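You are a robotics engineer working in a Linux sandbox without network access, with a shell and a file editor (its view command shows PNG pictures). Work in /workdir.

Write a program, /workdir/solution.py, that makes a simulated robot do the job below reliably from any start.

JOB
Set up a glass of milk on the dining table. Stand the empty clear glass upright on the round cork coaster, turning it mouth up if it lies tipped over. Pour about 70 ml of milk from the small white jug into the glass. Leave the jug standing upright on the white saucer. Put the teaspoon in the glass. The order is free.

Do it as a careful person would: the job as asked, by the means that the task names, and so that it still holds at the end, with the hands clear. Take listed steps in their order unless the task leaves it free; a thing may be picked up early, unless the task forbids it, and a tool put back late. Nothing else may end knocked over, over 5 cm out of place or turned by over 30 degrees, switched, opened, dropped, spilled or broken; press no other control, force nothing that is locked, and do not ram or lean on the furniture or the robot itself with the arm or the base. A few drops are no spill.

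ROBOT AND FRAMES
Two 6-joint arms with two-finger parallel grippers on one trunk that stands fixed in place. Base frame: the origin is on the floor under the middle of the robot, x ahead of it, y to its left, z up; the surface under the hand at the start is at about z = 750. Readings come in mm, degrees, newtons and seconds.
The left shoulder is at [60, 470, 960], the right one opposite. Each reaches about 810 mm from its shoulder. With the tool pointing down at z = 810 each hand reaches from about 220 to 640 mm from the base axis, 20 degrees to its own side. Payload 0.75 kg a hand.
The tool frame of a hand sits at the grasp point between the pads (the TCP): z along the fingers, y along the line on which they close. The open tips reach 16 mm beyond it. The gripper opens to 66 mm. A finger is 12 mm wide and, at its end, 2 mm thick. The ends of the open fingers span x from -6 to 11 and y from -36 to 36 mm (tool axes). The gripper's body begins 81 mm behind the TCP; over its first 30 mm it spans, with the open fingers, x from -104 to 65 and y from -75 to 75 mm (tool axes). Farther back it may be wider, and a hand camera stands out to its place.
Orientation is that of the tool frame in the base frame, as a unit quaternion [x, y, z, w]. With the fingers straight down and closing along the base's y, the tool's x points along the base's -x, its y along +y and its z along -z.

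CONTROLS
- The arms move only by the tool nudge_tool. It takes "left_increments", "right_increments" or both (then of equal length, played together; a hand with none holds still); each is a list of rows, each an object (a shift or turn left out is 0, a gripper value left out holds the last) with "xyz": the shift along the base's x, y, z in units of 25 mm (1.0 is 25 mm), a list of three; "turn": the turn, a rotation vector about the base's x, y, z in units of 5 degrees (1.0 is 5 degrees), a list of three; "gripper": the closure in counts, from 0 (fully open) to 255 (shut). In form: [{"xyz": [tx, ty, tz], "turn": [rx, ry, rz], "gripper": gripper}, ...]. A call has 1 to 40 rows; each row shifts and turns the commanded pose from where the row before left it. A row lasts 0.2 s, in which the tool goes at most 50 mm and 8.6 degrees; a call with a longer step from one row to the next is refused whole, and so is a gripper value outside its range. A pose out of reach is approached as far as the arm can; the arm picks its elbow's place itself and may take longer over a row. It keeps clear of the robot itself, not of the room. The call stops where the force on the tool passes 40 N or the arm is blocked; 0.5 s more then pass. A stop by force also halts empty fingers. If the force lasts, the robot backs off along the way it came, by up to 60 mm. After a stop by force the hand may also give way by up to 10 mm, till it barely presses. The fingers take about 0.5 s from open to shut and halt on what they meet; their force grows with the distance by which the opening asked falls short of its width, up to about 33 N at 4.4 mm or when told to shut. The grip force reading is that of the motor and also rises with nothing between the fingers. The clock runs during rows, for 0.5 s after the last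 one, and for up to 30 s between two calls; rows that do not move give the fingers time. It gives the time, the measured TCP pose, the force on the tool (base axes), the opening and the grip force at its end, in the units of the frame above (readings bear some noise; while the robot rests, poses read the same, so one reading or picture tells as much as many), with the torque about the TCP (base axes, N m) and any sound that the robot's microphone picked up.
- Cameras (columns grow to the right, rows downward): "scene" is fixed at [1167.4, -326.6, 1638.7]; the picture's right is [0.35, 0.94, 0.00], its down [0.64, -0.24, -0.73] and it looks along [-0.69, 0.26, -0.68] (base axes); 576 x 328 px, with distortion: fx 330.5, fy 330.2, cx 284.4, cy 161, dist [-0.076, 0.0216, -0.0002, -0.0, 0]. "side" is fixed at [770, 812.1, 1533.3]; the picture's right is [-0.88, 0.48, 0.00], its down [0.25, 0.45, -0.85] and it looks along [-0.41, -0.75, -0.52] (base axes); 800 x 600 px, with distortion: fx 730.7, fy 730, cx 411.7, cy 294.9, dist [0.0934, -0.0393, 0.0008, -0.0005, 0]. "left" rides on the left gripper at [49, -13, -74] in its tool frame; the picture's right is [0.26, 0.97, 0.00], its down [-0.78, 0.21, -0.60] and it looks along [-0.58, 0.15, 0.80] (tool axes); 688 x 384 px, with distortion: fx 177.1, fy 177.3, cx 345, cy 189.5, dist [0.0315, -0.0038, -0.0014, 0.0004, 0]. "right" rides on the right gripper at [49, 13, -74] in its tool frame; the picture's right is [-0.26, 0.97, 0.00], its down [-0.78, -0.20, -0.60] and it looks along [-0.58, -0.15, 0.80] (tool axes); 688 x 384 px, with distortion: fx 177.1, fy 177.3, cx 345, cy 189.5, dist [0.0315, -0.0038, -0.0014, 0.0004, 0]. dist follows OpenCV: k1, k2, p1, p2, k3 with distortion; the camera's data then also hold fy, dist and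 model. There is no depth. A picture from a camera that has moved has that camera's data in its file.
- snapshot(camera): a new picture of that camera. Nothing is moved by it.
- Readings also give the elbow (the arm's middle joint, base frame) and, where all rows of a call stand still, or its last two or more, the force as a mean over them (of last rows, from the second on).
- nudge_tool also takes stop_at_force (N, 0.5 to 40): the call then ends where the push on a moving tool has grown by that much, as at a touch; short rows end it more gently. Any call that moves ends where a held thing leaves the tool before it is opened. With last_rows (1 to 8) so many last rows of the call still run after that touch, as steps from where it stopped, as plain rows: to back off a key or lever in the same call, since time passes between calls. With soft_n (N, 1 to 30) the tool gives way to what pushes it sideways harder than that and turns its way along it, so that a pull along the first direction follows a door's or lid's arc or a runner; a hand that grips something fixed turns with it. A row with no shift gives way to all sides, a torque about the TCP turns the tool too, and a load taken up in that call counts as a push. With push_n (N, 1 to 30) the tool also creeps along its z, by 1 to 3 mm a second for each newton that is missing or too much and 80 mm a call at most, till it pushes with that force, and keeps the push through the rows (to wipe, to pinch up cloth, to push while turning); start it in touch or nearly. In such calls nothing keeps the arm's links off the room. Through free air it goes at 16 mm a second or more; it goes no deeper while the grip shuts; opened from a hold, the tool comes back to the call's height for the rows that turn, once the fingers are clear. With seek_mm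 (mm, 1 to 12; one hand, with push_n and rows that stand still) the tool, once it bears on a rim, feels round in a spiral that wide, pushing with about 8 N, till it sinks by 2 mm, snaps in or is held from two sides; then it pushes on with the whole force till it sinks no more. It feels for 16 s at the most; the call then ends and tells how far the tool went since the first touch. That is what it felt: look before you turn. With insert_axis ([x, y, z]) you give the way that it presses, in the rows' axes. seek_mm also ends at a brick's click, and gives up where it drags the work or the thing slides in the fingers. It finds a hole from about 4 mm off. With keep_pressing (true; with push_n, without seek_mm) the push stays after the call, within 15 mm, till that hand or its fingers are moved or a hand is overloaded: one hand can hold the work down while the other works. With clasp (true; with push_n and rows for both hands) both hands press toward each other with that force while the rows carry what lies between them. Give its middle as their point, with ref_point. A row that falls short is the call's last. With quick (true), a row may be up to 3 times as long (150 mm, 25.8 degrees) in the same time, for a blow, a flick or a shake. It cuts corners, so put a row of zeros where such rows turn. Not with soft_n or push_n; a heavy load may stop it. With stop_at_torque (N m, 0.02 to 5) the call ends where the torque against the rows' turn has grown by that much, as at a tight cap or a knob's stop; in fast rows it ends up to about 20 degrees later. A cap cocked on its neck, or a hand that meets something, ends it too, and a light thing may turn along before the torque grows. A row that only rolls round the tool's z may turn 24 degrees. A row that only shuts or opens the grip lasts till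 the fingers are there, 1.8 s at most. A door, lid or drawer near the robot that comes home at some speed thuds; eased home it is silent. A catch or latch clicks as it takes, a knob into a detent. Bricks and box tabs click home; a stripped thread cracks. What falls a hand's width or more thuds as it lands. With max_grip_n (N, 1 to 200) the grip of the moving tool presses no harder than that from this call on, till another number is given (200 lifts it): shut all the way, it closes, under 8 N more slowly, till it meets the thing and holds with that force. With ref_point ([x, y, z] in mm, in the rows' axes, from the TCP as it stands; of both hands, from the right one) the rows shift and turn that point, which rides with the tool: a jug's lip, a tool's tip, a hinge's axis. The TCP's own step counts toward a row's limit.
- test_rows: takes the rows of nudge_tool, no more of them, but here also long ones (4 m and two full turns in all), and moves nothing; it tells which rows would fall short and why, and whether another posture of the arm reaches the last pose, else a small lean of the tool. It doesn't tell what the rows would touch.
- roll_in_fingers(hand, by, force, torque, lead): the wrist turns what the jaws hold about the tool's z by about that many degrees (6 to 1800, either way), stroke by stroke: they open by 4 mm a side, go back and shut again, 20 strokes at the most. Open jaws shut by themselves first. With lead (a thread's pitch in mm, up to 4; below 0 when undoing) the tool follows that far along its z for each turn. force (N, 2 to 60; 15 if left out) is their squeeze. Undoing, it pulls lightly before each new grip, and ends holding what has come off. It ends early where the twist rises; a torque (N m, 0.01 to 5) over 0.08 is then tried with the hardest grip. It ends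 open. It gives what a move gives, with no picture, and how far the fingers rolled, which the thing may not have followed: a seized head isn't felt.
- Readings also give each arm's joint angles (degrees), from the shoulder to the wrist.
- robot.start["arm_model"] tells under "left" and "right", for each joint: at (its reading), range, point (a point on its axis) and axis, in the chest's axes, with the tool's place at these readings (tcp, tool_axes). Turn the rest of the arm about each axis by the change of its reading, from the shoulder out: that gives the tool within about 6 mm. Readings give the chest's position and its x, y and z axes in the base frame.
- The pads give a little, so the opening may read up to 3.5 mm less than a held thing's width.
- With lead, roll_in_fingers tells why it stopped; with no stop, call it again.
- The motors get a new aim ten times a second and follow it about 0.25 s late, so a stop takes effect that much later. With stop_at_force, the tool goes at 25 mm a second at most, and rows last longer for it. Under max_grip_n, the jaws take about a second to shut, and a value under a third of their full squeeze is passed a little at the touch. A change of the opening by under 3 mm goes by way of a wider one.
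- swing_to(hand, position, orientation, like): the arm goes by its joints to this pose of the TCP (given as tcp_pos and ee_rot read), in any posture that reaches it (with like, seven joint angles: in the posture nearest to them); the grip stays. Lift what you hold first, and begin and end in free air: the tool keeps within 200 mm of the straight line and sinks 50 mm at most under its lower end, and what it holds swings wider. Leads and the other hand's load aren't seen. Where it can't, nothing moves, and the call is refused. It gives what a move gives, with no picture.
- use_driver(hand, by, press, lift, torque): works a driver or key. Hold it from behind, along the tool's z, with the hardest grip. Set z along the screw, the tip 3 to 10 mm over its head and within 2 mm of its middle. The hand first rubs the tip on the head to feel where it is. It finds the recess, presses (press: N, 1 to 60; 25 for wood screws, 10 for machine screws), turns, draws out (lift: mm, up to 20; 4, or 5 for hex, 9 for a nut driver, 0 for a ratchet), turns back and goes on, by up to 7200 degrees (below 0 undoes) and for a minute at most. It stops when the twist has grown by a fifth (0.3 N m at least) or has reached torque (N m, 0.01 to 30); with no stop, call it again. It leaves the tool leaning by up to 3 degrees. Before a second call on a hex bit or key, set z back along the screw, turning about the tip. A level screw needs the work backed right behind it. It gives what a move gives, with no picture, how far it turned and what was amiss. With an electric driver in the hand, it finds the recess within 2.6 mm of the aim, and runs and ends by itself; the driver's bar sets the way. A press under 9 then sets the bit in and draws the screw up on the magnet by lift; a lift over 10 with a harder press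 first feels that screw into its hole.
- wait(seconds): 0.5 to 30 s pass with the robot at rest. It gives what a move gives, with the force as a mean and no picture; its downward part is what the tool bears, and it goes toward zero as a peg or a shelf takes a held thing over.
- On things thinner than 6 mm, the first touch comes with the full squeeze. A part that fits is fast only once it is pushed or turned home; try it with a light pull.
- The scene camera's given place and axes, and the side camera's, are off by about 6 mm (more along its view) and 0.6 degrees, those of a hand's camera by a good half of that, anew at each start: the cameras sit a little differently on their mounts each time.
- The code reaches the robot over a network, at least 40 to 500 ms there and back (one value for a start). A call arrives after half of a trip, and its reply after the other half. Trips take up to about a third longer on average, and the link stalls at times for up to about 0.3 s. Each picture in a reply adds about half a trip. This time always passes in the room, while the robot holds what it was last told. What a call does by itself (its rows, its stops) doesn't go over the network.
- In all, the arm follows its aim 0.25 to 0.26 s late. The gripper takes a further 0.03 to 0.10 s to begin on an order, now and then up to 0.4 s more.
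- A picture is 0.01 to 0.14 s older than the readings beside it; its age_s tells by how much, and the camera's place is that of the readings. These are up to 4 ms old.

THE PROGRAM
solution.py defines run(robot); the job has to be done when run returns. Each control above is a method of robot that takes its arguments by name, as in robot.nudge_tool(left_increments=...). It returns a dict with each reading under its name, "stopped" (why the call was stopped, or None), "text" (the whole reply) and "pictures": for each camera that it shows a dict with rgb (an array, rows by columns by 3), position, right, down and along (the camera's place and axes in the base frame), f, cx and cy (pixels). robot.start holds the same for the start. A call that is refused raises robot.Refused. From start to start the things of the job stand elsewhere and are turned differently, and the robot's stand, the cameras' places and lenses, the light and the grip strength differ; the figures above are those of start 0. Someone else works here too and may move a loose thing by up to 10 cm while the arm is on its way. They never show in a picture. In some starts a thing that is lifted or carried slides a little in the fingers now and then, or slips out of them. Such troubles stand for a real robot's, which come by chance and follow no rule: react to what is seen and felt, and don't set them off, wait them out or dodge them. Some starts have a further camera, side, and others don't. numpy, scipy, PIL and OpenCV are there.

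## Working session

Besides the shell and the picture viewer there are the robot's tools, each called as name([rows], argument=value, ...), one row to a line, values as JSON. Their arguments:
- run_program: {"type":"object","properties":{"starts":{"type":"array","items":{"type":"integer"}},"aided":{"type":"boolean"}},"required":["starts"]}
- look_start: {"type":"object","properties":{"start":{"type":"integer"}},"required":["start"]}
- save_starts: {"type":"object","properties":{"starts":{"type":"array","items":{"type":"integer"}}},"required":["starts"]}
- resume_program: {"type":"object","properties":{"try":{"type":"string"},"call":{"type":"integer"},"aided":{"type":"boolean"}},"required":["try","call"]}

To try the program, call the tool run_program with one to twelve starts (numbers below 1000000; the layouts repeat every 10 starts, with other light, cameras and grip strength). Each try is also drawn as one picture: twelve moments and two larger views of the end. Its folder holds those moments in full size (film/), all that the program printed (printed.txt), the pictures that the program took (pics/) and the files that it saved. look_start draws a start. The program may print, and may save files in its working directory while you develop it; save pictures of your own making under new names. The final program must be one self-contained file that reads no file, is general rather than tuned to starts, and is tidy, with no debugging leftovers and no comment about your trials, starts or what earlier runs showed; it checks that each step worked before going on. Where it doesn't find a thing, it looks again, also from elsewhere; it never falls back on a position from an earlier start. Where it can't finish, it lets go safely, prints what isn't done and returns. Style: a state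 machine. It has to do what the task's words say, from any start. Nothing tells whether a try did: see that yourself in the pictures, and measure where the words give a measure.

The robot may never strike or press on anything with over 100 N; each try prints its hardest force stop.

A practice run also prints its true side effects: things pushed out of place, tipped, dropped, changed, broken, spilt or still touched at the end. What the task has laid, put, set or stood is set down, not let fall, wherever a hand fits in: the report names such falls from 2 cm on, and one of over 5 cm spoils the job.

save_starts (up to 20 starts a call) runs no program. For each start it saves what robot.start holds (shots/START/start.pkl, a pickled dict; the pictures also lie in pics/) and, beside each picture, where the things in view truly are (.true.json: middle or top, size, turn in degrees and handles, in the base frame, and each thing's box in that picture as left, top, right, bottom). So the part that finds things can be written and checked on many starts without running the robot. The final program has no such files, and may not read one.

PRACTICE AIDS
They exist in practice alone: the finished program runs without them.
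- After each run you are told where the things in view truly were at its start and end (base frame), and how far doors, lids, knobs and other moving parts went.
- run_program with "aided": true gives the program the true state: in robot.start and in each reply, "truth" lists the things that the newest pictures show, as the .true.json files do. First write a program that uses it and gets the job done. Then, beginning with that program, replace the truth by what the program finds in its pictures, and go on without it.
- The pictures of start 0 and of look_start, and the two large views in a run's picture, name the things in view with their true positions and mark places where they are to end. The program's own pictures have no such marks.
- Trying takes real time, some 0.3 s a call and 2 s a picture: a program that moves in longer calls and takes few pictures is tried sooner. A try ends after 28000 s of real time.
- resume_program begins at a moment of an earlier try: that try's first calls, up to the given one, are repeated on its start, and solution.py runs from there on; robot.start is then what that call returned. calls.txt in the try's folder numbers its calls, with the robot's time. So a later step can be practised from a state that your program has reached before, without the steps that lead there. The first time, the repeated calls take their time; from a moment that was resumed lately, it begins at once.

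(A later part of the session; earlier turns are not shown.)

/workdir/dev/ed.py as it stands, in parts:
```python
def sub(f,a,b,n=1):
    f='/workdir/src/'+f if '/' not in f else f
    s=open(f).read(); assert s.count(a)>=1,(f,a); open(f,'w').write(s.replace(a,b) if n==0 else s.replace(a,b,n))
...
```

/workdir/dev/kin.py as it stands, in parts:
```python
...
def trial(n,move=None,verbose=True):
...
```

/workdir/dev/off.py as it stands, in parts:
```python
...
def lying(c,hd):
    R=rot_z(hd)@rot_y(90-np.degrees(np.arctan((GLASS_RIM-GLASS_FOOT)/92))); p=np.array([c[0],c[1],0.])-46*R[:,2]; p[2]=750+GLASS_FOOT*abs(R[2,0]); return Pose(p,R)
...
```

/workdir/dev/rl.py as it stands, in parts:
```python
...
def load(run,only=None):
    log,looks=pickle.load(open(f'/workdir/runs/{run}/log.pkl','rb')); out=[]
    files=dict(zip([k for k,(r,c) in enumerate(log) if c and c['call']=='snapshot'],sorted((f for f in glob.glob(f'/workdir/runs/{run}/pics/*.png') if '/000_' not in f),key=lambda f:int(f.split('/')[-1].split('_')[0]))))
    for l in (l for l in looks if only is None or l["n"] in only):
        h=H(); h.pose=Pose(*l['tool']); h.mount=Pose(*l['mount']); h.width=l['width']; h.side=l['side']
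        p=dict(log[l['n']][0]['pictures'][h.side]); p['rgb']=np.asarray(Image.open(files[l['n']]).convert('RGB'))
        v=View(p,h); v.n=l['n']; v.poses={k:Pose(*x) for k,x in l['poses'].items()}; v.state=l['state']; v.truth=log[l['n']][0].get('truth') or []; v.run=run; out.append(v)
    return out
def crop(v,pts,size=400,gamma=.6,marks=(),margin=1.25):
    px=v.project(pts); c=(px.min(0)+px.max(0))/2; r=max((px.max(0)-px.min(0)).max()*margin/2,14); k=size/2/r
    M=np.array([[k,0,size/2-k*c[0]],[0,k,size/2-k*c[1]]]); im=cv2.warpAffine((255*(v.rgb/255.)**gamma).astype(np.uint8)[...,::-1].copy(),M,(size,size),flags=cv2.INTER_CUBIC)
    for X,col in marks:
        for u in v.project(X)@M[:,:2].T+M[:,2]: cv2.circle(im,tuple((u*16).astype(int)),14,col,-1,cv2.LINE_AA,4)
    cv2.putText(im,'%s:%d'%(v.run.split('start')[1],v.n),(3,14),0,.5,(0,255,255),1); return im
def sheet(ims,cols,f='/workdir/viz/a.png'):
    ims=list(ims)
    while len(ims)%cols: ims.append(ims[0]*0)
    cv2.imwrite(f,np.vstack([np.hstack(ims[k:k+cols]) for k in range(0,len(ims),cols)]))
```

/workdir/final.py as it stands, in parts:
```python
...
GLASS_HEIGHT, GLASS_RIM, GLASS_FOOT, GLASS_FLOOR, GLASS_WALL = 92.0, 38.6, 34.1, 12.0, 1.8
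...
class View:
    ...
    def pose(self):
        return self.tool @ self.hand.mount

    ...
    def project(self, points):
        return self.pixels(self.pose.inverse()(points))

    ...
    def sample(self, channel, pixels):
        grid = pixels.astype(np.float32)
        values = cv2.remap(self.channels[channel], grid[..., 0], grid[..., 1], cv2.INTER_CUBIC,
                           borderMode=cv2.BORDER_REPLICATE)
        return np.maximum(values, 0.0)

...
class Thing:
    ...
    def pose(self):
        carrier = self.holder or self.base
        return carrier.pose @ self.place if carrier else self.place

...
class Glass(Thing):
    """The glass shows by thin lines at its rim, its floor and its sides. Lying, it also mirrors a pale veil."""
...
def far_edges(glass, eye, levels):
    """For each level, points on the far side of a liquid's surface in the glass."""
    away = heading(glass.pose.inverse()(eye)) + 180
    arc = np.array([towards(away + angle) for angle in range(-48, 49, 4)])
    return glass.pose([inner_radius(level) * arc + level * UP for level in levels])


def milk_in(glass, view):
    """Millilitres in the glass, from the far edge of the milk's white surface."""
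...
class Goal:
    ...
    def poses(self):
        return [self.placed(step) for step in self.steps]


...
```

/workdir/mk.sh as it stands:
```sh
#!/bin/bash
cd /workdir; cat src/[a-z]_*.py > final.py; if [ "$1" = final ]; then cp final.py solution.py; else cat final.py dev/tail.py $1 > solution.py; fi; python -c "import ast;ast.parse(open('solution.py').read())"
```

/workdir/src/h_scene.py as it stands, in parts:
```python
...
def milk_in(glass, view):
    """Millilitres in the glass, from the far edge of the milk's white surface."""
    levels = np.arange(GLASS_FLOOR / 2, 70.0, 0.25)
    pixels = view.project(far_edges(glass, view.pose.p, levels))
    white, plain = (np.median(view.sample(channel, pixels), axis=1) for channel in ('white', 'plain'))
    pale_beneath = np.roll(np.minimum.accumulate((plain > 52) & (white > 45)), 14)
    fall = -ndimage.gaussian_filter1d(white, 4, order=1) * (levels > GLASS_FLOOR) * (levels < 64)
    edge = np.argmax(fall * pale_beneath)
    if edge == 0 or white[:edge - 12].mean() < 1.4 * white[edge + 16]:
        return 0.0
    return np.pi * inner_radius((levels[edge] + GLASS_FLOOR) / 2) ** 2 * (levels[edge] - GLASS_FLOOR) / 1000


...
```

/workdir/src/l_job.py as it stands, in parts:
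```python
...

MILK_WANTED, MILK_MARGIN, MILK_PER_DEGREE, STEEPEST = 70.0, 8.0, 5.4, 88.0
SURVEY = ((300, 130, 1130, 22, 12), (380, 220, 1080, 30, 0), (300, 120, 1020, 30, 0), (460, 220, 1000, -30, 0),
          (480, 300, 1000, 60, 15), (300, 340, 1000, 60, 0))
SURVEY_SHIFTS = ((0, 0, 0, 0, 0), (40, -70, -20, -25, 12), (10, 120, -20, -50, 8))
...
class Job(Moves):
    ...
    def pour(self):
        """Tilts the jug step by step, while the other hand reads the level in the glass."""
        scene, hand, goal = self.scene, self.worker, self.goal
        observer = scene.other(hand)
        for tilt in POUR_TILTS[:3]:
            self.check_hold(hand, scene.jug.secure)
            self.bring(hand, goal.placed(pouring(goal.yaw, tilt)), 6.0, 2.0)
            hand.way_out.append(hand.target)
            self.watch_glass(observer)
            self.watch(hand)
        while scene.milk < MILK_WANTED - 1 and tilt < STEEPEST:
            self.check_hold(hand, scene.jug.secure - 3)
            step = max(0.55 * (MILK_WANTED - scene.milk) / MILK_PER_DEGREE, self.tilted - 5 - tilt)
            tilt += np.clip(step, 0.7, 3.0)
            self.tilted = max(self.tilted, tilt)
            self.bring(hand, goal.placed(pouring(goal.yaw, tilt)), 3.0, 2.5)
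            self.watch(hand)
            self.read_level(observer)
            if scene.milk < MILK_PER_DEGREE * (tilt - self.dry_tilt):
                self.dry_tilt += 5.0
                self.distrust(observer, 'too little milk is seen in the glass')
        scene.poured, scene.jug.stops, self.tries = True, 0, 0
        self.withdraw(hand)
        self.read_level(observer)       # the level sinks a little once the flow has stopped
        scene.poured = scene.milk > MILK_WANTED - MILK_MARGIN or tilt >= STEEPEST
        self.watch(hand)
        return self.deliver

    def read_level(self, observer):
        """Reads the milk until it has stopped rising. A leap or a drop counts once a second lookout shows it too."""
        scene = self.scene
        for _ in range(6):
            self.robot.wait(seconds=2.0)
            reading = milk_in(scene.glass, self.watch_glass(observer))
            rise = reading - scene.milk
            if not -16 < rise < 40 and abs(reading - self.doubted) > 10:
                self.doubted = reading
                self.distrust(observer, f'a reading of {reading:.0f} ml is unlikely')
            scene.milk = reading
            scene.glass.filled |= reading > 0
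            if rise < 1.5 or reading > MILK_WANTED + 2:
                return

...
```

run_program(starts=[86,88,90,91,92,93,94,95,96,97,98,99], aided=true)

```text
start 86: the program ran to its end; ended at 765 s after 572 calls; force stops 0; side effects: none; picture: runs/019_start86/film.png
truly, at the start (base frame, mm): tumbler middle [479.0, -86.0, 788.0], turned 82.0 degrees; coaster top [338.0, 3.0, 756.0], turned -60.0 degrees; milk jug middle [362.0, -296.0, 800.0], turned 108.0 degrees; saucer top [543.0, -270.0, 756.0], turned -91.0 degrees; teaspoon middle [578.0, 70.0, 757.0], turned 74.0 degrees
truly, at the end (base frame, mm): tumbler middle [340.0, 4.0, 802.0], turned -17.0 degrees; coaster top [340.0, 4.0, 756.0], turned -60.0 degrees; milk jug middle [545.0, -250.0, 806.0], turned 90.0 degrees; saucer top [543.0, -270.0, 756.0], turned -91.0 degrees; teaspoon middle [327.0, -2.0, 825.0], turned 50.0 degrees; saucer middle [543.0, -270.0, 760.0], turned -91.0 degrees
Done. The glass holds 72 ml.

start 88: the program ran to its end; ended at 552 s after 459 calls; force stops 0; side effects: none; picture: runs/019_start88/film.png
truly, at the start (base frame, mm): tumbler middle [479.0, -86.0, 788.0], turned 82.0 degrees; coaster top [319.0, 170.0, 756.0], turned -96.0 degrees; milk jug middle [319.0, -273.0, 800.0], turned -84.0 degrees; saucer top [664.0, -396.0, 756.0], turned -123.0 degrees; teaspoon middle [473.0, 184.0, 757.0], turned 81.0 degrees
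truly, at the end (base frame, mm): tumbler middle [322.0, 167.0, 802.0], turned -67.0 degrees; coaster top [321.0, 168.0, 756.0], turned -96.0 degrees; milk jug middle [641.0, -391.0, 806.0], turned 158.0 degrees; saucer top [664.0, -396.0, 756.0], turned -124.0 degrees; teaspoon middle [309.0, 166.0, 823.0], turned 19.0 degrees; coaster middle [321.0, 168.0, 753.0], turned -96.0 degrees
Setback: the teaspoon is not seen where it was.
Done. The glass holds 71 ml.

start 90: the program ran to its end; ended at 644 s after 552 calls; force stops 0; side effects: none; picture: runs/019_start90/film.png
truly, at the start (base frame, mm): tumbler middle [445.0, -113.0, 788.0], turned -71.0 degrees; coaster top [403.0, 176.0, 756.0], turned -98.0 degrees; milk jug middle [371.0, -311.0, 800.0], turned 88.0 degrees; saucer top [626.0, -424.0, 756.0], turned 64.0 degrees; teaspoon middle [454.0, -15.0, 757.0], turned -138.0 degrees
truly, at the end (base frame, mm): tumbler middle [409.0, 176.0, 802.0], turned -69.0 degrees; coaster top [404.0, 174.0, 756.0], turned -98.0 degrees; milk jug middle [633.0, -439.0, 806.0], turned -75.0 degrees; saucer top [626.0, -424.0, 756.0], turned 64.0 degrees; teaspoon middle [420.0, 183.0, 823.0], turned -141.0 degrees; coaster middle [404.0, 174.0, 753.0], turned -98.0 degrees; saucer middle [626.0, -424.0, 760.0], turned 64.0 degrees
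Setback: the glass has slid in the fingers.
Done. The glass holds 66 ml.

start 91: the program ran to its end; ended at 541 s after 408 calls; force stops 0; side effects: none; picture: runs/019_start91/film.png
truly, at the start (base frame, mm): tumbler middle [479.0, -86.0, 788.0], turned 82.0 degrees; coaster top [339.0, 80.0, 756.0], turned 164.0 degrees; milk jug middle [319.0, -188.0, 800.0], turned 7.0 degrees; saucer top [542.0, -344.0, 756.0], turned -27.0 degrees; teaspoon middle [466.0, 147.0, 757.0], turned -60.0 degrees; lid middle [600.0, -100.0, 857.0], turned 0.0 degrees
truly, at the end (base frame, mm): tumbler middle [339.0, 79.0, 802.0], turned -54.0 degrees; coaster top [340.0, 78.0, 756.0], turned 163.0 degrees; milk jug middle [551.0, -358.0, 806.0], turned -60.0 degrees; saucer top [542.0, -344.0, 756.0], turned -27.0 degrees; teaspoon middle [351.0, 86.0, 823.0], turned -158.0 degrees; saucer middle [542.0, -344.0, 760.0], turned -27.0 degrees
Done. The glass holds 65 ml.

start 92: the program ran to its end; ended at 765 s after 533 calls; force stops 0; side effects: none; picture: runs/019_start92/film.png
truly, at the start (base frame, mm): tumbler middle [482.0, -103.0, 787.0], turned -64.0 degrees; coaster top [304.0, 41.0, 756.0], turned -82.0 degrees; milk jug middle [399.0, -157.0, 800.0], turned 133.0 degrees; saucer top [651.0, -286.0, 756.0], turned -92.0 degrees; teaspoon middle [441.0, 163.0, 757.0], turned 112.0 degrees
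truly, at the end (base frame, mm): tumbler middle [305.0, 44.0, 802.0], turned 13.0 degrees; coaster top [305.0, 41.0, 756.0], turned -83.0 degrees; milk jug middle [638.0, -267.0, 806.0], turned 115.0 degrees; saucer top [651.0, -286.0, 756.0], turned -92.0 degrees; teaspoon middle [293.0, 38.0, 823.0], turned 30.0 degrees
Setback: a reading of 156 ml is unlikely.
Done. The glass holds 63 ml.

start 93: the program ran to its end; ended at 669 s after 532 calls; force stops 0; side effects: none; picture: runs/019_start93/film.png
truly, at the start (base frame, mm): tumbler middle [479.0, -86.0, 788.0], turned 82.0 degrees; coaster top [298.0, -36.0, 756.0], turned -55.0 degrees; milk jug middle [463.0, -225.0, 800.0], turned 91.0 degrees; saucer top [627.0, -268.0, 756.0], turned 115.0 degrees; teaspoon middle [563.0, 28.0, 757.0], turned 136.0 degrees; lid middle [600.0, -100.0, 857.0], turned 0.0 degrees; coaster middle [298.0, -36.0, 753.0], turned -55.0 degrees
truly, at the end (base frame, mm): tumbler middle [302.0, -34.0, 802.0], turned -51.0 degrees; coaster top [298.0, -35.0, 756.0], turned -55.0 degrees; milk jug middle [632.0, -286.0, 806.0], turned -55.0 degrees; saucer top [627.0, -268.0, 756.0], turned 115.0 degrees; teaspoon middle [310.0, -45.0, 823.0], turned 146.0 degrees
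Setback: the teaspoon is not seen where it was.
Done. The glass holds 67 ml.

start 94: the program ran to its end; ended at 636 s after 464 calls; force stops 0; side effects: none; picture: runs/019_start94/film.png
truly, at the start (base frame, mm): tumbler middle [479.0, -86.0, 788.0], turned 82.0 degrees; coaster top [313.0, -30.0, 756.0], turned 45.0 degrees; milk jug middle [311.0, -177.0, 800.0], turned 97.0 degrees; saucer top [536.0, -406.0, 756.0], turned 51.0 degrees; teaspoon middle [443.0, 161.0, 757.0], turned -173.0 degrees
truly, at the end (base frame, mm): tumbler middle [313.0, -26.0, 802.0], turned -59.0 degrees; coaster top [314.0, -29.0, 756.0], turned 45.0 degrees; milk jug middle [543.0, -424.0, 806.0], turned -76.0 degrees; saucer top [536.0, -406.0, 756.0], turned 51.0 degrees; teaspoon middle [308.0, -38.0, 823.0], turned 60.0 degrees; saucer middle [536.0, -406.0, 760.0], turned 51.0 degrees
Setback: the glass is not between the fingers.
Done. The glass holds 65 ml.

start 95: the program ran to its end; ended at 671 s after 538 calls; force stops 0; side effects: none; picture: runs/019_start95/film.png
truly, at the start (base frame, mm): tumbler middle [474.0, -131.0, 788.0], turned -80.0 degrees; coaster top [368.0, -33.0, 756.0], turned 39.0 degrees; milk jug middle [377.0, -324.0, 800.0], turned 1.0 degrees; saucer top [576.0, -279.0, 756.0], turned 137.0 degrees; teaspoon middle [632.0, 109.0, 757.0], turned -177.0 degrees; lid middle [604.0, -101.0, 857.0], turned 2.0 degrees; coaster middle [368.0, -33.0, 753.0], turned 39.0 degrees
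truly, at the end (base frame, mm): tumbler middle [370.0, -31.0, 802.0], turned -132.0 degrees; coaster top [368.0, -32.0, 756.0], turned 39.0 degrees; milk jug middle [559.0, -284.0, 806.0], turned -165.0 degrees; saucer top [576.0, -279.0, 756.0], turned 137.0 degrees; teaspoon middle [365.0, -43.0, 823.0], turned 57.0 degrees; saucer middle [576.0, -279.0, 760.0], turned 137.0 degrees
Setback: the left arm was stopped: stopped in row 1 (left hand): the held thing left the tool; the commanded pose is now the measured one.
Setback: the teaspoon is not seen where it was.
Done. The glass holds 69 ml.

start 96: the program ran to its end; ended at 524 s after 476 calls; force stops 0; side effects: none; picture: runs/019_start96/film.png
truly, at the start (base frame, mm): tumbler middle [479.0, -86.0, 788.0], turned 82.0 degrees; coaster top [338.0, 3.0, 756.0], turned -60.0 degrees; milk jug middle [362.0, -296.0, 800.0], turned 108.0 degrees; saucer top [543.0, -270.0, 756.0], turned -91.0 degrees; teaspoon middle [578.0, 70.0, 757.0], turned 74.0 degrees
truly, at the end (base frame, mm): tumbler middle [340.0, 7.0, 802.0], turned 149.0 degrees; coaster top [338.0, 3.0, 756.0], turned -60.0 degrees; milk jug middle [541.0, -250.0, 806.0], turned 110.0 degrees; saucer top [543.0, -270.0, 756.0], turned -91.0 degrees; teaspoon middle [329.0, -1.0, 825.0], turned 48.0 degrees; saucer middle [543.0, -270.0, 760.0], turned -91.0 degrees
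Done. The glass holds 64 ml.

start 97: the program ran to its end; ended at 687 s after 520 calls; force stops 0; side effects: none; picture: runs/019_start97/film.png
truly, at the start (base frame, mm): tumbler middle [479.0, -86.0, 788.0], turned 82.0 degrees; coaster top [251.0, 135.0, 756.0], turned -67.0 degrees; milk jug middle [412.0, -349.0, 800.0], turned -83.0 degrees; saucer top [652.0, -283.0, 756.0], turned -114.0 degrees; teaspoon middle [635.0, 123.0, 757.0], turned 157.0 degrees
truly, at the end (base frame, mm): tumbler middle [249.0, 130.0, 802.0], turned -55.0 degrees; coaster top [253.0, 132.0, 756.0], turned -68.0 degrees; milk jug middle [637.0, -278.0, 806.0], turned 134.0 degrees; saucer top [652.0, -283.0, 756.0], turned -114.0 degrees; teaspoon middle [259.0, 138.0, 823.0], turned -150.0 degrees; coaster middle [253.0, 132.0, 753.0], turned -68.0 degrees
Done. The glass holds 65 ml.

start 98: the program ran to its end; ended at 582 s after 475 calls; force stops 0; side effects: none; picture: runs/019_start98/film.png
truly, at the start (base frame, mm): tumbler middle [479.0, -86.0, 788.0], turned 82.0 degrees; coaster top [319.0, 170.0, 756.0], turned -96.0 degrees; milk jug middle [319.0, -273.0, 800.0], turned -84.0 degrees; saucer top [664.0, -396.0, 756.0], turned -123.0 degrees; teaspoon middle [473.0, 184.0, 757.0], turned 81.0 degrees
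truly, at the end (base frame, mm): tumbler middle [322.0, 167.0, 802.0], turned -49.0 degrees; coaster top [320.0, 169.0, 756.0], turned -96.0 degrees; milk jug middle [642.0, -389.0, 806.0], turned 148.0 degrees; saucer top [664.0, -396.0, 756.0], turned -124.0 degrees; teaspoon middle [311.0, 159.0, 823.0], turned 25.0 degrees; coaster middle [320.0, 169.0, 753.0], turned -96.0 degrees
Done. The glass holds 69 ml.

start 99: the program ran to its end; ended at 558 s after 471 calls; force stops 0; side effects: none; picture: runs/019_start99/film.png
truly, at the start (base frame, mm): tumbler middle [479.0, -86.0, 788.0], turned 82.0 degrees; coaster top [367.0, -23.0, 756.0], turned -134.0 degrees; milk jug middle [309.0, -271.0, 800.0], turned -12.0 degrees; saucer top [498.0, -466.0, 756.0], turned 81.0 degrees; teaspoon middle [571.0, 181.0, 757.0], turned -78.0 degrees
truly, at the end (base frame, mm): tumbler middle [372.0, -22.0, 802.0], turned -48.0 degrees; coaster top [368.0, -23.0, 756.0], turned -134.0 degrees; milk jug middle [503.0, -484.0, 806.0], turned -74.0 degrees; saucer top [498.0, -466.0, 756.0], turned 81.0 degrees; teaspoon middle [385.0, -19.0, 823.0], turned 179.0 degrees; saucer middle [498.0, -466.0, 760.0], turned 81.0 degrees
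Setback: a reading of 1 ml is unlikely.
Done. The glass holds 66 ml.
```

```bash
cd /workdir; for d in runs/019_*; do echo "$d: $(grep -E 'tilt .* milk' $d/notes.txt | sed -E 's/.*tilt (\S+) milk (\S+)/\1:\2/' | grep -v ':0.0' | tr '\n' ' ')"; grep -E "TEST|SHORT|STOP|force|SOUND|REFUSED|Setback" $d/notes.txt | cut -c1-190; done
```

```text
runs/019_start86: 60.2:16.3 63.1:32.7 66.1:49.5 68.1:64.6 68.9:68.2 69.5:61.0 70.6:64.6 70.8:64.6 71.9:67.3 72.8:64.6 73.2:73.6 2.9:71.8 
[312 457s]    force right 30 [62.3, 42.0, 0.0, 63.3, -0.3, 76.7, -25.4]
runs/019_start88: 45.3:0.8 50.9:0.8 60.0:22.3 63.5:38.0 66.0:47.7 68.5:61.0 69.4:64.6 70.1:66.4 70.7:75.4 0.9:70.9 
[227 306s]    force right 29 [5.0, 42.1, 0.0, 62.1, 2.5, 66.7, 66.8]
[228 307s]    force right 31 [4.8, 41.1, 0.0, 63.3, 2.9, 66.5, 65.9]
[311 402s] PRINT Setback: the teaspoon is not seen where it was.
[348 456s]    force left 31 [47.4, 55.2, 0.0, 59.0, -15.3, 56.2, 129.3]
[352 460s]    force left 30 [47.6, 53.0, 0.0, 58.9, -14.5, 58.5, 128.4]
runs/019_start90: 57.0:0.8 60.2:20.6 62.8:32.7 65.9:47.7 68.2:57.4 69.8:63.7 70.0:71.8 6.6:66.4 
[243 337s]    force right 29 [5.3, 39.1, 0.0, 66.5, -8.4, 66.1, 40.6]
[253 345s]    force right 28 [5.3, 40.0, 0.0, 68.8, -9.0, 62.5, 41.1]
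[294 390s] PRINT Setback: the glass has slid in the fingers.
runs/019_start91: 45.0:0.8 57.3:0.8 59.6:18.0 63.2:34.5 65.9:57.4 67.4:64.6 67.8:60.1 68.8:70.0 2.8:64.6 
runs/019_start92: 60.1:0.8 63.1:26.6 66.0:41.5 68.7:54.8 70.4:69.1 4.1:62.8 
[212 325s] PRINT Setback: a reading of 156 ml is unlikely.
[311 492s]    force right 28 [57.9, 27.3, 0.0, 68.9, 7.3, 79.3, -25.8]
[317 504s]    force right 28 [19.2, 34.7, 0.0, 56.5, 6.4, 72.7, -33.3]
[321 510s]    force right 28 [17.6, 40.6, 0.0, 66.0, 6.4, 56.3, -33.5]
[355 553s]    force right 29 [52.9, 38.3, 0.0, 67.6, -1.5, 76.4, 24.3]
[372 574s]    force right 29 [52.7, 39.1, 0.0, 69.3, -1.7, 74.0, 24.1]
[377 583s]    force right 30 [66.6, 43.6, 0.0, 61.0, 2.4, 74.7, -38.8]
[380 586s]    force right 33 [67.1, 43.8, 0.0, 61.0, 1.0, 74.4, -37.7]
[382 588s]    force right 31 [67.0, 43.1, 0.0, 61.3, 1.0, 74.4, -37.9]
runs/019_start93: 32.7:0.8 36.0:0.8 38.7:0.8 42.0:1.7 45.1:2.6 48.0:2.6 51.1:2.6 54.0:2.6 57.4:1.7 59.8:24.0 62.8:36.2 66.1:53.0 68.4:61.0 68.2:61.9 69.1:72.7 2.8:67.3 
[134 192s]    force right 28 [46.9, 38.6, 0.0, 65.8, -1.3, 72.9, 22.5]
[252 352s]    force right 28 [17.2, 41.2, 0.0, 68.0, -0.6, 56.6, 21.5]
[281 387s] PRINT Setback: the teaspoon is not seen where it was.
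[284 398s]    force left 30 [11.7, 55.8, 0.0, 43.6, 58.4, 85.6, -96.4]
[290 413s]    force left 31 [71.5, 57.2, 0.0, 42.0, -60.3, 83.7, 97.8]
runs/019_start94: 57.2:0.8 60.2:22.3 63.3:37.1 65.7:43.3 69.1:57.4 70.0:69.1 3.2:64.6 
[107 165s] PRINT Setback: the glass is not between the fingers.
[365 546s]    force left 32 [47.7, 45.1, 0.0, 52.2, 46.8, 102.2, 65.7]
runs/019_start95: 57.4:0.8 60.1:13.7 63.6:40.6 66.2:43.3 68.9:61.9 69.4:58.3 70.8:63.7 71.8:66.4 71.8:65.5 72.8:76.3 0.7:69.1 
[187 274s]    force right 28 [41.4, 55.4, 0.0, 49.9, 63.0, 97.2, 15.6]
[195 286s]    force right 29 [41.0, 56.5, 0.0, 49.0, 65.1, 98.8, 15.9]
[223 323s]    force right 28 [40.4, 58.0, 0.0, 47.4, 67.6, 100.4, 16.8]
[348 474s] STOP stopped in row 1 (left hand): the held thing left the tool; the commanded pose is now the measured one [[6.7, -5.6, 1.1], [1.4, 0.1, -0.7]]
[348 474s] PRINT Setback: the left arm was stopped: stopped in row 1 (left hand): the held thing left the tool; the commanded pose is now the measured one.
[370 509s] PRINT Setback: the teaspoon is not seen where it was.
runs/019_start96: 57.5:0.8 60.2:14.5 62.9:25.8 66.2:49.5 68.0:47.7 70.3:70.0 1.4:63.7 
[270 333s]    force right 30 [52.9, 42.4, 0.0, 63.5, 5.9, 73.2, 8.3]
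[279 340s]    force right 28 [53.0, 43.5, 0.0, 64.1, 5.9, 72.4, 9.7]
runs/019_start97: 60.3:25.8 62.9:37.1 65.8:52.1 68.3:61.0 68.9:69.1 0.6:65.5 
[234 353s]    force right 32 [15.9, 46.4, 0.0, 54.2, 3.6, 72.3, 96.5]
[236 355s]    force right 34 [16.0, 46.1, 0.0, 55.2, 3.7, 70.8, 96.7]
[237 356s]    force right 33 [16.0, 44.4, 0.0, 57.2, 4.3, 69.9, 96.7]
[240 359s]    force right 29 [15.7, 45.5, 0.0, 58.8, 4.5, 67.5, 96.4]
[347 504s]    force left 32 [34.6, 58.6, 0.0, 53.3, -15.0, 33.6, 17.2]
[348 505s]    force left 29 [34.5, 58.7, 0.0, 52.7, -14.3, 33.7, 17.1]
[420 602s]    force right 28 [82.4, 38.6, 0.0, 62.6, -50.2, 54.0, 75.6]
[421 603s]    force right 28 [82.4, 38.5, 0.0, 63.4, -50.4, 53.8, 76.4]
runs/019_start98: 41.5:0.8 50.7:0.8 56.8:0.8 60.4:20.6 62.5:33.6 66.1:50.3 68.0:58.3 68.8:65.5 70.2:65.5 70.3:65.5 71.0:74.5 0.5:69.1 
[275 371s]    force right 29 [5.2, 42.3, 0.0, 61.8, 1.9, 66.7, 68.5]
[276 372s]    force right 30 [5.0, 41.8, 0.0, 62.7, 2.0, 66.6, 68.2]
runs/019_start99: 32.7:0.8 35.2:0.8 39.3:0.8 41.8:0.8 44.9:0.8 47.6:0.8 57.0:4.3 59.3:0.8 63.3:31.0 65.5:38.0 68.8:52.1 70.6:60.1 71.6:72.7 1.1:66.4 
[161 209s] PRINT Setback: a reading of 1 ml is unlikely.
[366 466s]    force left 28 [25.7, 51.4, 0.0, 60.6, 0.6, 66.6, 130.2]
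```

```bash
cd /workdir && cat dev/sv.py | head -40; ls dev
```

```text
"""replays recorded surveys"""
exec(open('/workdir/dev/off.py').read())
from PIL import Image
class Rob:
    Refused=RuntimeError
    def __init__(s,start): s.start=start
    def snapshot(s,camera): return {'pictures':{camera:s.next}}
def recorded(run):
    log,looks=pickle.load(open(f'/workdir/runs/{run}/log.pkl','rb'))
    files=dict(zip([k for k,(r,c) in enumerate(log) if c and c['call']=='snapshot'],sorted((f for f in glob.glob(f'/workdir/runs/{run}/pics/*.png') if '/000_' not in f),key=lambda f:int(f.split('/')[-1].split('_')[0]))))
    out=[]
    for l in looks:
        if l.get('state')!='survey' or l['n']>100: break
        p=dict(log[l['n']][0]['pictures'][l['side']]); p['rgb']=np.asarray(Image.open(files[l['n']]).convert('RGB')); out.append((l,p))
    T=[t for r,c in log[:40][::-1] for t in r.get('truth') or []]
    return log[0][0],out,true_poses(T)
def replay(run,verbose=False,rounds=3):
    start,shots,T=recorded(run); rob=Rob(start); job=Job(rob); s=job.scene; H={h.side:h for h in s.hands}; queue=list(shots); last={}; flags=[]
    for l,p in shots: H[l['side']].mount=Pose(*l['mount'])
    acc=s.belief.accept
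    def accept(g): last['a']=len(last['g'].things) if 'g' in last else 0; last['g']=g; acc(g)
    s.belief.accept=accept
    class End(Exception): pass
    def swing(h,pose,*a):
        if not queue and h.side=='right': raise End
        if not queue: raise Setback('x')
        if queue[0][0]['side']!=h.side: raise Setback('x')
        l,rob.next=queue.pop(0); h.width=l['width']; last['n']=l['n']
    job.swing=swing; job.park=lambda h:None
    for h in s.hands: h.grip=lambda *a,**k:None
    look=s.look
    def lk(h,*a,**k):
        r=look(h,*a,**k); g=last.pop('g',None); o=s.other(h)
        h.q=h.solve(post(h,*PARKING)) if False else h.q
        flags.append('-' if not g else str(min(9,int(np.linalg.norm(g.twists[3:6])))) + 'X'*sum(t not in g.count for t in s.known())+'a'*last.pop('a',0)+'?'*(not h.aligned))
        if verbose: print(last['n'],h.side[0],*(['%.0f/%.1f'%(np.linalg.norm(g.twists[:3]),np.linalg.norm(g.twists[3:6]))]+['%s %s'%(t.name[:5],'%d:%.2f'%(g.count[t],g.support[t]) if t in g.count else 'OUT') for t in s.known() if g.count.get(t,99)>0] if g else ['not aligned']))
        return r
    s.look=lk
    def park(h): h.q=h.wanted=h.solve(post(h,*PARKING))
    job.park=park
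ba.pkl
ba.py
e1.py
e2.py
e3.py
e4.py
e5.py
e6.py
e7.py
ed.py
em.py
eng.py
fing.py
hx.py
kin.py
kinr.py
kins.py
kk.sh
lib0.py
look.py
milkdata.py
nt.sh
off.py
plot.py
rl.py
sv.py
svall.sh
t1.py
t10.py
t11.py
t12.py
t13.py
t14.py
t15.py
t16.py
t17.py
t18.py
t19.py
t2.pkl
t2.py
t20.py
t21.py
t22.py
t23.py
t24.py
t25.py
t26.py
t27.py
t28.py
t29.py
t3.py
t30.py
t4.py
t5.py
t6.py
t7.py
t8.py
t9.py
tail.py
vis0.py
```

```bash
cd /workdir && grep -B7 -A8 "156 ml" runs/019_start92/notes.txt | cut -c1-170; echo; grep -B8 -A8 "1 ml is" runs/019_start99/notes.txt | cut -c1-170; echo; grep -B9 -A12 "not between" runs/019_start94/notes.txt | cut -c1-170
```

```text
[201 307s]   look r w4.7 1/0.1 jug*r28 226:1.00(1,0,0 t29/30) glass 274:0.61(-2,-0,0)
[203 311s]   look r w4.4 1/0.1 jug*r28 226:1.00(1,2,0 t33/34) glass 284:0.64(-2,-0,0)
[205 314s]   look l w66.3 0/0.0 sauce 25:1.00(0,-1,0) tea t 92:0.49 glass 167:0.35(-2,-1,0)
[205 314s]    tilt 32.9 milk 0.0
[208 318s]   look r w4.1 1/0.0 jug*r29 241:0.98(1,2,-1 t35/36) glass 278:0.71(-2,-1,0)
[210 321s]   look l w66.3 0/0.0 sauce 25:1.00(1,-1,0) tea t 92:0.41 glass 167:0.34(-2,-1,0)
[212 325s]   look l w66.3 0/0.1 sauce 25:1.00(1,-1,0) tea t 92:0.46 glass 107:0.33(-2,-0,0)
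[212 325s] PRINT Setback: a reading of 156 ml is unlikely.
[212 325s] == recover
[215 332s] == deliver
[216 338s]    goal pour glass 135 q [ 27.8  46.8  81.8  81.4 100.6 -83.3] reach 29
[219 345s]   look l w66.3 1/0.1 sauce 21:1.00(1,-1,0) jug*r30 86:0.95(-2,-1,1 t7/6) tea t 134:0.64 glass 90:0.52(-2,-0,0)
[221 347s]   look r w4.0 1/0.2 jug*r28 201:1.00(0,1,1 t3/2) tea t 46:0.41 glass 145:0.53(-2,-0,0)
[221 347s] == pour
[223 349s]   look l w66.3 0/0.0 sauce 21:1.00(1,-1,0) jug*r29 76:0.97(-1,-1,2 t1/1) tea t 134:0.65 glass 92:0.52(-2,-0,0)
[224 349s]   look r w4.0 0/0.2 jug*r28 200:1.00(-0,1,2 t0/1) tea t 31:0.50 glass 140:0.51(-2,-0,0)

[151 196s]   look l w66.0 0/0.0 sauce 18:0.71(-7,2,0) coast 38:1.00(-6,3,0) jug*r26 12:0.02(2,-1,-2 t45/45) tea t 74:0.40 glass 69:0.76(2,-0,0)
[151 196s]    tilt 44.9 milk 0.8
[153 198s]   look r w3.9 1/0.1 sauce 54:1.00(-7,2,0) jug*r26 268:0.91(3,-1,-1 t48/48) glass 122:0.82(2,-0,0)
[155 201s]   look l w66.0 0/0.1 sauce 23:0.66(-7,2,0) coast 38:1.00(-6,3,0) tea t 74:0.46 glass 69:0.68(2,-0,0)
[155 201s]    tilt 47.6 milk 0.8
[157 203s]   look r w3.9 0/0.1 sauce 48:1.00(-7,2,0) jug*r26 256:0.90(3,-0,-1 t51/51) glass 131:0.97(2,-0,0)
[159 206s]   look l w66.0 0/0.1 sauce 23:0.66(-7,2,0) coast 39:1.00(-6,3,0) tea t 73:0.55 glass 69:0.55(2,-0,0)
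[161 209s]   look l w66.0 0/0.0 sauce 23:0.66(-7,2,0) coast 39:1.00(-6,3,0) tea t 73:0.41 glass 69:0.70(2,-0,0)
[161 209s] PRINT Setback: a reading of 1 ml is unlikely.
[161 209s] == recover
[164 216s] == deliver
[165 221s]    goal pour glass 315 q [ 64.9  45.5  80.  -78.   96.6   6.2] reach 26
[168 228s]   look l w66.0 3/0.2 sauce 13:1.00(-7,1,0) coast 34:1.00(-6,3,0) jug*r26 32:0.39(2,2,2 t1/1) tea t 124:0.55 glass 68:0.85(2,-0,0)
[170 230s]   look r w3.9 1/0.1 coast 12:0.03(-6,3,0) jug*r26 299:0.92(0,-1,-1 t1/0) glass 118:0.79(0,-2,0)
[170 230s] == pour
[173 232s]   look l w66.0 0/0.1 coast 34:1.00(-6,3,0) jug*r26 OUT(-0,0,-1 t0/0) tea t 124:0.61 glass 68:0.85(0,-2,0)
[174 232s]   look r w3.9 0/0.0 coast 12:0.03(-6,3,0) jug*r26 298:0.93(0,-1,-0 t0/0) glass 119:0.76(0,-2,0)

[83 132s]   look r w28.8 1/0.0 coast 11:0.05(3,1,0) tea t 58:0.78 glass 245:0.64(0,1,-2)
[86 135s]   look r w28.8 0/0.1 tea t 57:0.75 glass 254:0.64(0,1,-2)
[91 141s]   look r w28.8 2/0.2 tea t 31:0.33 glass 223:0.53(0,1,-2)
[96 146s]   look r w28.8 1/0.1 tea t 31:0.33 glass 235:0.50(0,1,-2)
[101 153s]   look r w4.6 2/0.1 tea t 39:0.63 glass*r29 286:0.62(1,-3,-1 t79/77)
[104 157s]   look r w3.9 1/0.1 tea t 40:0.61 glass*r29 270:0.71(1,-4,0 t74/73)
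[104 157s] == deliver
[104 157s]    goal rest coaster 90 q [56.4 30.7 89.2  3.  57.  56.6] reach 29
[106 161s]   look r w3.4 1/0.1 tea t 28:0.63 glass*r30 318:0.62(-0,-4,2 t53/52)
[107 165s] PRINT Setback: the glass is not between the fingers.
[107 165s] == recover
[109 169s] == seek
[112 173s]   look r w65.9 1/0.0 sauce 60:0.91(4,-2,0) coast 54:0.98(3,0,0) jug 251:0.90(-1,2,0) tea t 43:0.27 teasp 74:0.93(-0,1,0)
[114 176s]   look r w65.9 2/0.2 sauce 84:1.00(3,-3,0) coast 49:1.00(3,0,0) jug 71:1.00(-1,3,0) tea t 49:0.76 teasp 53:0.93(0,1,0)
[116 180s]   look r w65.9 1/0.2 coast 59:0.60(3,0,0) tea t 75:0.69 teasp 47:0.92(1,-1,0)
[118 184s]   look r w65.9 1/0.1 coast OUT(3,-0,0) jug 23:1.00(-0,-0,0) tea t 71:0.76 teasp 58:0.84(1,-1,0)
[118 184s] found 4 glass [ 366. -104.  796.] y0 t0;
[118 184s] == take right glass ease 25 cost 0 tip [36.6  0.  65. ] [ 45.5  40.   73.1   4.7  70.8 -44.9]
[120 191s]   look r w65.9 1/0.1 coast 55:0.83(3,-0,0) jug 93:1.00(-0,-0,0) tea t 142:0.69 teasp 60:0.98(1,-1,0) glass 229:0.77(0,-1,0)
[124 195s]   look r w29.1 0/0.0 coast 31:0.71(3,-0,0) jug 120:0.96(-0,-1,0) tea t 139:0.68 teasp 52:0.98(0,-1,0) glass 211:0.68(0,-1,0)
[128 199s]   look r w29.1 1/0.0 coast 28:0.58(3,-0,0) jug 109:0.96(-0,-1,0) tea t 134:0.73 teasp 55:0.98(0,-1,0) glass 252:0.68(0,-1,0)
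[132 203s]   look r w29.1 0/0.1 coast 28:0.49(3,-0,0) jug 101:0.94(-0,-1,0) tea t 126:0.76 teasp 57:0.98(0,-1,0) glass 270:0.66(0,-1,0)
```

```bash
cd /workdir && grep -E "left the tool|not between" runs/01[0-9]_*/notes.txt | grep PRINT | while IFS= read -r l; do f=${l%%:*}; n=$(echo "$l" | sed -E 's/.*notes.txt:\[([0-9]+) .*/\1/'); t=$(awk -v n=$n '{split(substr($1,2),a," "); if (a[1]+0<=n && $3=="==" && $4=="take") t=$6} END{print t}' $f); echo "$(echo $f | cut -d/ -f2) $n $t"; done | tr '\n' ';'; cat > dev/t31.py <<'E'
exec(open('/workdir/dev/rl.py').read())
ims=[]
for run,ns in (('019_start92',[205,210,212,223]),('019_start99',[155,159,161,173])):
  for v in load(run,ns):
    g=Glass(); g.place=v.poses['glass']
    print(run,v.n,milk_in(g,v))
    ims.append(crop(v,g.pose(g.corners),380,margin=1.5,marks=[(far_edges(g,v.pose.p,[12])[0],(0,255,0))]))
sheet(ims,4)
E
python dev/t31.py
```

```text
012_start9 275 teaspoon;013_start53 303 teaspoon;013_start57 137 jug;013_start57 214 jug;013_start58 451 jug;014_start57 284 jug;015_start63 115 jug;015_start63 444 teaspoon;016_start57 572 teaspoon;016_start74 59 jug;017_start83 317 teaspoon;017_start85 114 jug;017_start85 344 teaspoon;017_start87 204 jug;017_start87 630 teaspoon;019_start94 107 glass;019_start95 348 teaspoon;019_start92 205 0.0
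019_start92 210 5.108070172119072
019_start92 212 155.598655862778
019_start92 223 0.0
019_start99 155 0.8497647606083067
019_start99 159 21.434085891080834
019_start99 161 0.8497647606083067
019_start99 173 0.0
```

View /workdir/viz/a.png

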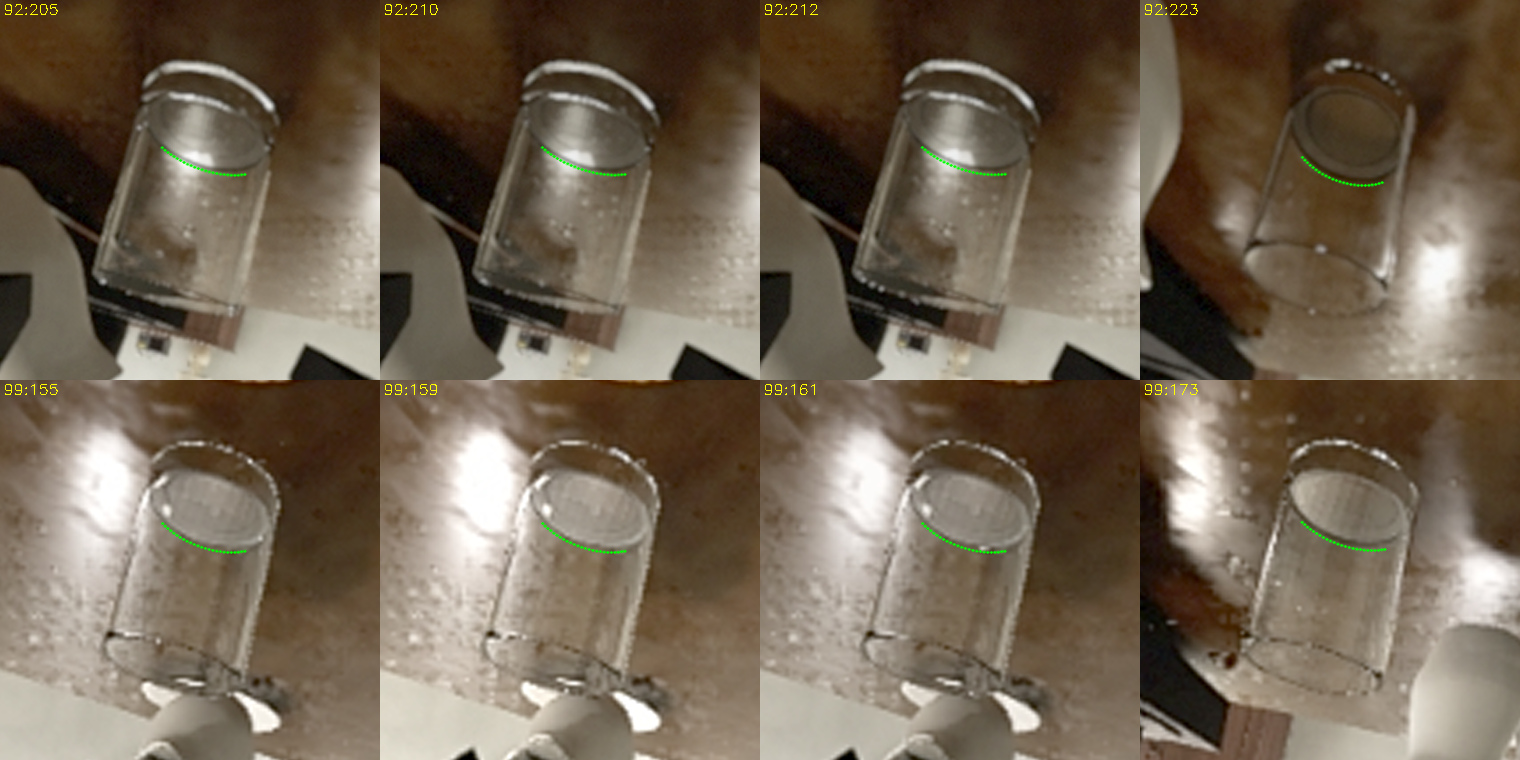

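```bash
cd /workdir && cat > dev/t32.py <<'E'
exec(open('/workdir/dev/rl.py').read())
import re
def feats(glass, view):
    levels = np.arange(GLASS_FLOOR / 2, 70.0, 0.25)
    pixels = view.project(far_edges(glass, view.pose.p, levels))
    W=view.sample('white',pixels)
    white, plain = (np.median(view.sample(channel, pixels), axis=1) for channel in ('white', 'plain'))
    pale_beneath = np.roll(np.minimum.accumulate((plain > 52) & (white > 45)), 14)
    fall = -ndimage.gaussian_filter1d(white, 4, order=1) * (levels > GLASS_FLOOR) * (levels < 64)
    edge = np.argmax(fall * pale_beneath)
    if edge == 0: return 0,0,0,0
    return white[:edge - 12].mean()/white[edge + 16], white[edge-12]/white[edge+12], white[edge-12]/white[:edge-11].max(), np.percentile(W[edge-14],10)/np.percentile(W[edge-14],90)
out=[]
for run in sys.argv[1:]:
    run=run.split('/')[-1]
    log,looks=pickle.load(open(f'/workdir/runs/{run}/log.pkl','rb'))
    ns=[l['n'] for l in looks if l['state']=='pour' and log[l['n']-1][1] and log[l['n']-1][1]['call']=='wait']
    top=0
    for n in ns:
        v=load(run,[n])[0]
        g=Glass(); g.place=v.poses['glass']; top=max(top,v.poses['jug'].tilt)
        out.append((run,n,top,milk_in(g,v),*feats(g,v)))
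pickle.dump(out,open('/tmp/mf_%s.pkl'%out[0][0][:3],'wb'))
E
sed -i 's/    for n in ns:\n        v=load(run,\[n\])\[0\]//' dev/t32.py; python - <<'E'
s=open('/workdir/dev/t32.py').read().replace("    for n in ns:\n        v=load(run,[n])[0]\n","    for v in load(run,ns):\n        n=v.n\n"); open('/workdir/dev/t32.py','w').write(s)
E
(python dev/t32.py runs/019_* & python dev/t32.py runs/017_*; wait; python dev/t32.py runs/016_* & python dev/t32.py runs/015_*; wait) 2>&1 | tail -3; python - <<'E'
import pickle,glob,numpy as np
D=[d for f in glob.glob('/tmp/mf_*.pkl') for d in pickle.load(open(f,'rb'))]
true=np.array([d[4:] for d in D if d[2]>62 and d[3]>10]); print(len(true),np.percentile(true,[0,1,5,50],axis=0).round(2))
print('false:'); [print(d[0],d[1],*np.round(d[2:],2)) for d in D if d[2]<55 and d[3]>3]
print('missed:'); [print(d[0],d[1],*np.round(d[2:],2)) for d in D if d[2]>62 and d[3]<10]
E
```

```text
559 [[1.73 1.49 0.5  0.41]
 [2.55 1.94 0.54 0.51]
 [3.19 2.67 0.56 0.71]
 [8.52 6.9  0.68 0.84]]
false:
019_start92 210 34.61 5.11 1.51 0.73 0.43 0.12
019_start92 212 34.61 155.6 3.02 2.43 0.48 0.35
019_start99 159 50.97 21.43 1.67 1.19 0.44 0.42
016_start48 138 33.24 5.11 4.02 1.58 0.44 0.5
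016_start48 142 36.06 5.96 4.21 1.84 0.45 0.52
016_start48 146 39.36 5.96 4.3 1.56 0.4 0.51
016_start48 151 42.46 5.96 4.41 1.96 0.41 0.54
016_start48 155 45.03 5.96 4.47 1.8 0.46 0.51
016_start48 160 48.61 5.96 4.36 2.08 0.45 0.54
016_start48 164 50.88 6.82 4.34 1.46 0.33 0.47
missed:
017_start87 342 62.98 0.0 0.0 0.0 0.0 0.0
```

```bash
cd /workdir && cat > dev/t33.py <<'E'
exec(open('/workdir/dev/rl.py').read())
import re
for run in ('019_start86','019_start91','019_start92','019_start96'):
    txt=open(f'/workdir/runs/{run}/notes.txt').read()
    n=int(re.findall(r'\[(\d+) \d+s\]    tilt \S+ milk (\S+)',txt)[-1][0])
    v=load(run,[n])[0]; g=Glass(); g.place=v.poses['glass']
    levels=np.arange(6,50,1.); white=np.median(v.sample('white',v.project(far_edges(g,v.pose.p,levels))),axis=1)
    print(run,'%.1f'%milk_in(g,v),white.astype(int))
E
python dev/t33.py; cat dev/t32.py | head -14 | tail -3
```

```text
019_start86 71.8 [140 141 142 144 150 163 166 164 162 160 168 166 168 167 168 168 166 161 159 155 142 128 123 126 139 144 114  80  54  44  47  50  51  53  57  60  58  58  56  58  60  54  50  48]
019_start91 64.6 [190 192 192 193 193 193 194 194 194 195 195 194 194 192 186 177 167 158 150 142 133 131 130 117  87  49  20  12  12  14  16  17  17  19  19  20  20  20  21  21  21  19  19  19]
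019_start92 62.8 [160 159 159 157 156 156 155 153 147 137 125 117 109 108 107 107 105 105 106 107 105 102  93  78  53  26  11   9  10  11  13  14  14  16  17  17  17  17  17  17  18  18  18  18]
019_start96 63.7 [200 200 200 200 200 201 201 201 202 202 202 202 201 201 200 199 192 176 160 155 150 150 150 136 111  78  54  53  56  60  62  62  62  61  61  61  61  62  64  65  66  67  67  67]
    return white[:edge - 12].mean()/white[edge + 16], white[edge-12]/white[edge+12], white[edge-12]/white[:edge-11].max(), np.percentile(W[edge-14],10)/np.percentile(W[edge-14],90)
out=[]
for run in sys.argv[1:]:
```

```bash
cd /workdir && cat > /tmp/e4.py <<'E'
exec(open('/workdir/dev/ed.py').read())
sub('h_scene.py',"if edge == 0 or white[:edge - 12].mean() < 1.4 * white[edge + 16]:","if edge == 0 or min(white[:edge - 12].mean(), white[edge - 12]) < 1.4 * white[edge + 14]:")
sub('l_job.py',"MILK_WANTED, MILK_MARGIN, MILK_PER_DEGREE, STEEPEST = 70.0, 8.0, 5.4, 88.0\n","MILK_WANTED, MILK_MARGIN, MILK_PER_DEGREE, STEEPEST = 70.0, 8.0, 5.4, 88.0\nMILK_FLOWING = MILK_WANTED + 3.0        # the level reads higher while the milk flows\n")
sub('l_job.py',"while scene.milk < MILK_WANTED - 1 and","while scene.milk < MILK_FLOWING - 1 and")
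sub('l_job.py',"0.55 * (MILK_WANTED - scene.milk)","0.55 * (MILK_FLOWING - scene.milk)")
sub('l_job.py',"reading > MILK_WANTED + 2:","reading > MILK_FLOWING + 2:")
sub('l_job.py',"self.read_level(observer)       # the level sinks a little once the flow has stopped","self.read_level(observer)")
E
python /tmp/e4.py; cat > dev/king.py <<'E'
"""lying glass with other headings"""
__name__='x'; exec(open('/workdir/dev/kin.py').read())
import io
for n in map(int,sys.argv[1:]):
    res=[]
    for a in range(0,360,30):
        def move(s): s.glass.place=lying((440,-90),a)
        b=io.StringIO()
        with contextlib.redirect_stdout(b): ok,sb,p=trial(n,move,True)
        res.append('%d:%s'%(a,p if ok else 'FAIL'))
    print(n,*res,flush=True)
E
(timeout 550 python dev/king.py 6 8 & timeout 550 python dev/king.py 7 9; wait)
```

```text
6 0:FAIL 30:FAIL 60:FAIL 90:4 120:FAIL 150:5 180:5 210:5 240:6 270:5 300:5 330:FAIL
7 0:FAIL 30:FAIL 60:FAIL 90:5 120:FAIL 150:5 180:5 210:5 240:5 270:6 300:6 330:FAIL
```

```bash
cd /workdir && ./mk.sh final && cmp final.py solution.py && awk 'length>120' solution.py | wc -l && python -m pyflakes solution.py 2>&1 | head; python - <<'E'
import ast,re
s=open('/workdir/solution.py').read(); t=ast.parse(s)
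names=[n.name for n in ast.walk(t) if isinstance(n,(ast.FunctionDef,ast.ClassDef))]+[x.id for n in t.body if isinstance(n,ast.Assign) for tg in n.targets for x in ast.walk(tg) if isinstance(x,ast.Name)]
print([n for n in set(names) if len(re.findall(r'\b'+n+r'\b',s))<2])
print([w for w in ('truth','open(','pickle','start ') if w in s])
E
timeout 200 python dev/kin.py 1 | head -3
```

```text
0
python3.13: No module named pyflakes
['__matmul__', '__call__']
['start ']
1 OK 5s 
   r glass e16 b180 q3 98 -> rest [290 -50] y90 q3 92 
   r jug e25 b42 q3 92 -> pour glass y330 q3 75 -> rest saucer y300 q3 69 
```

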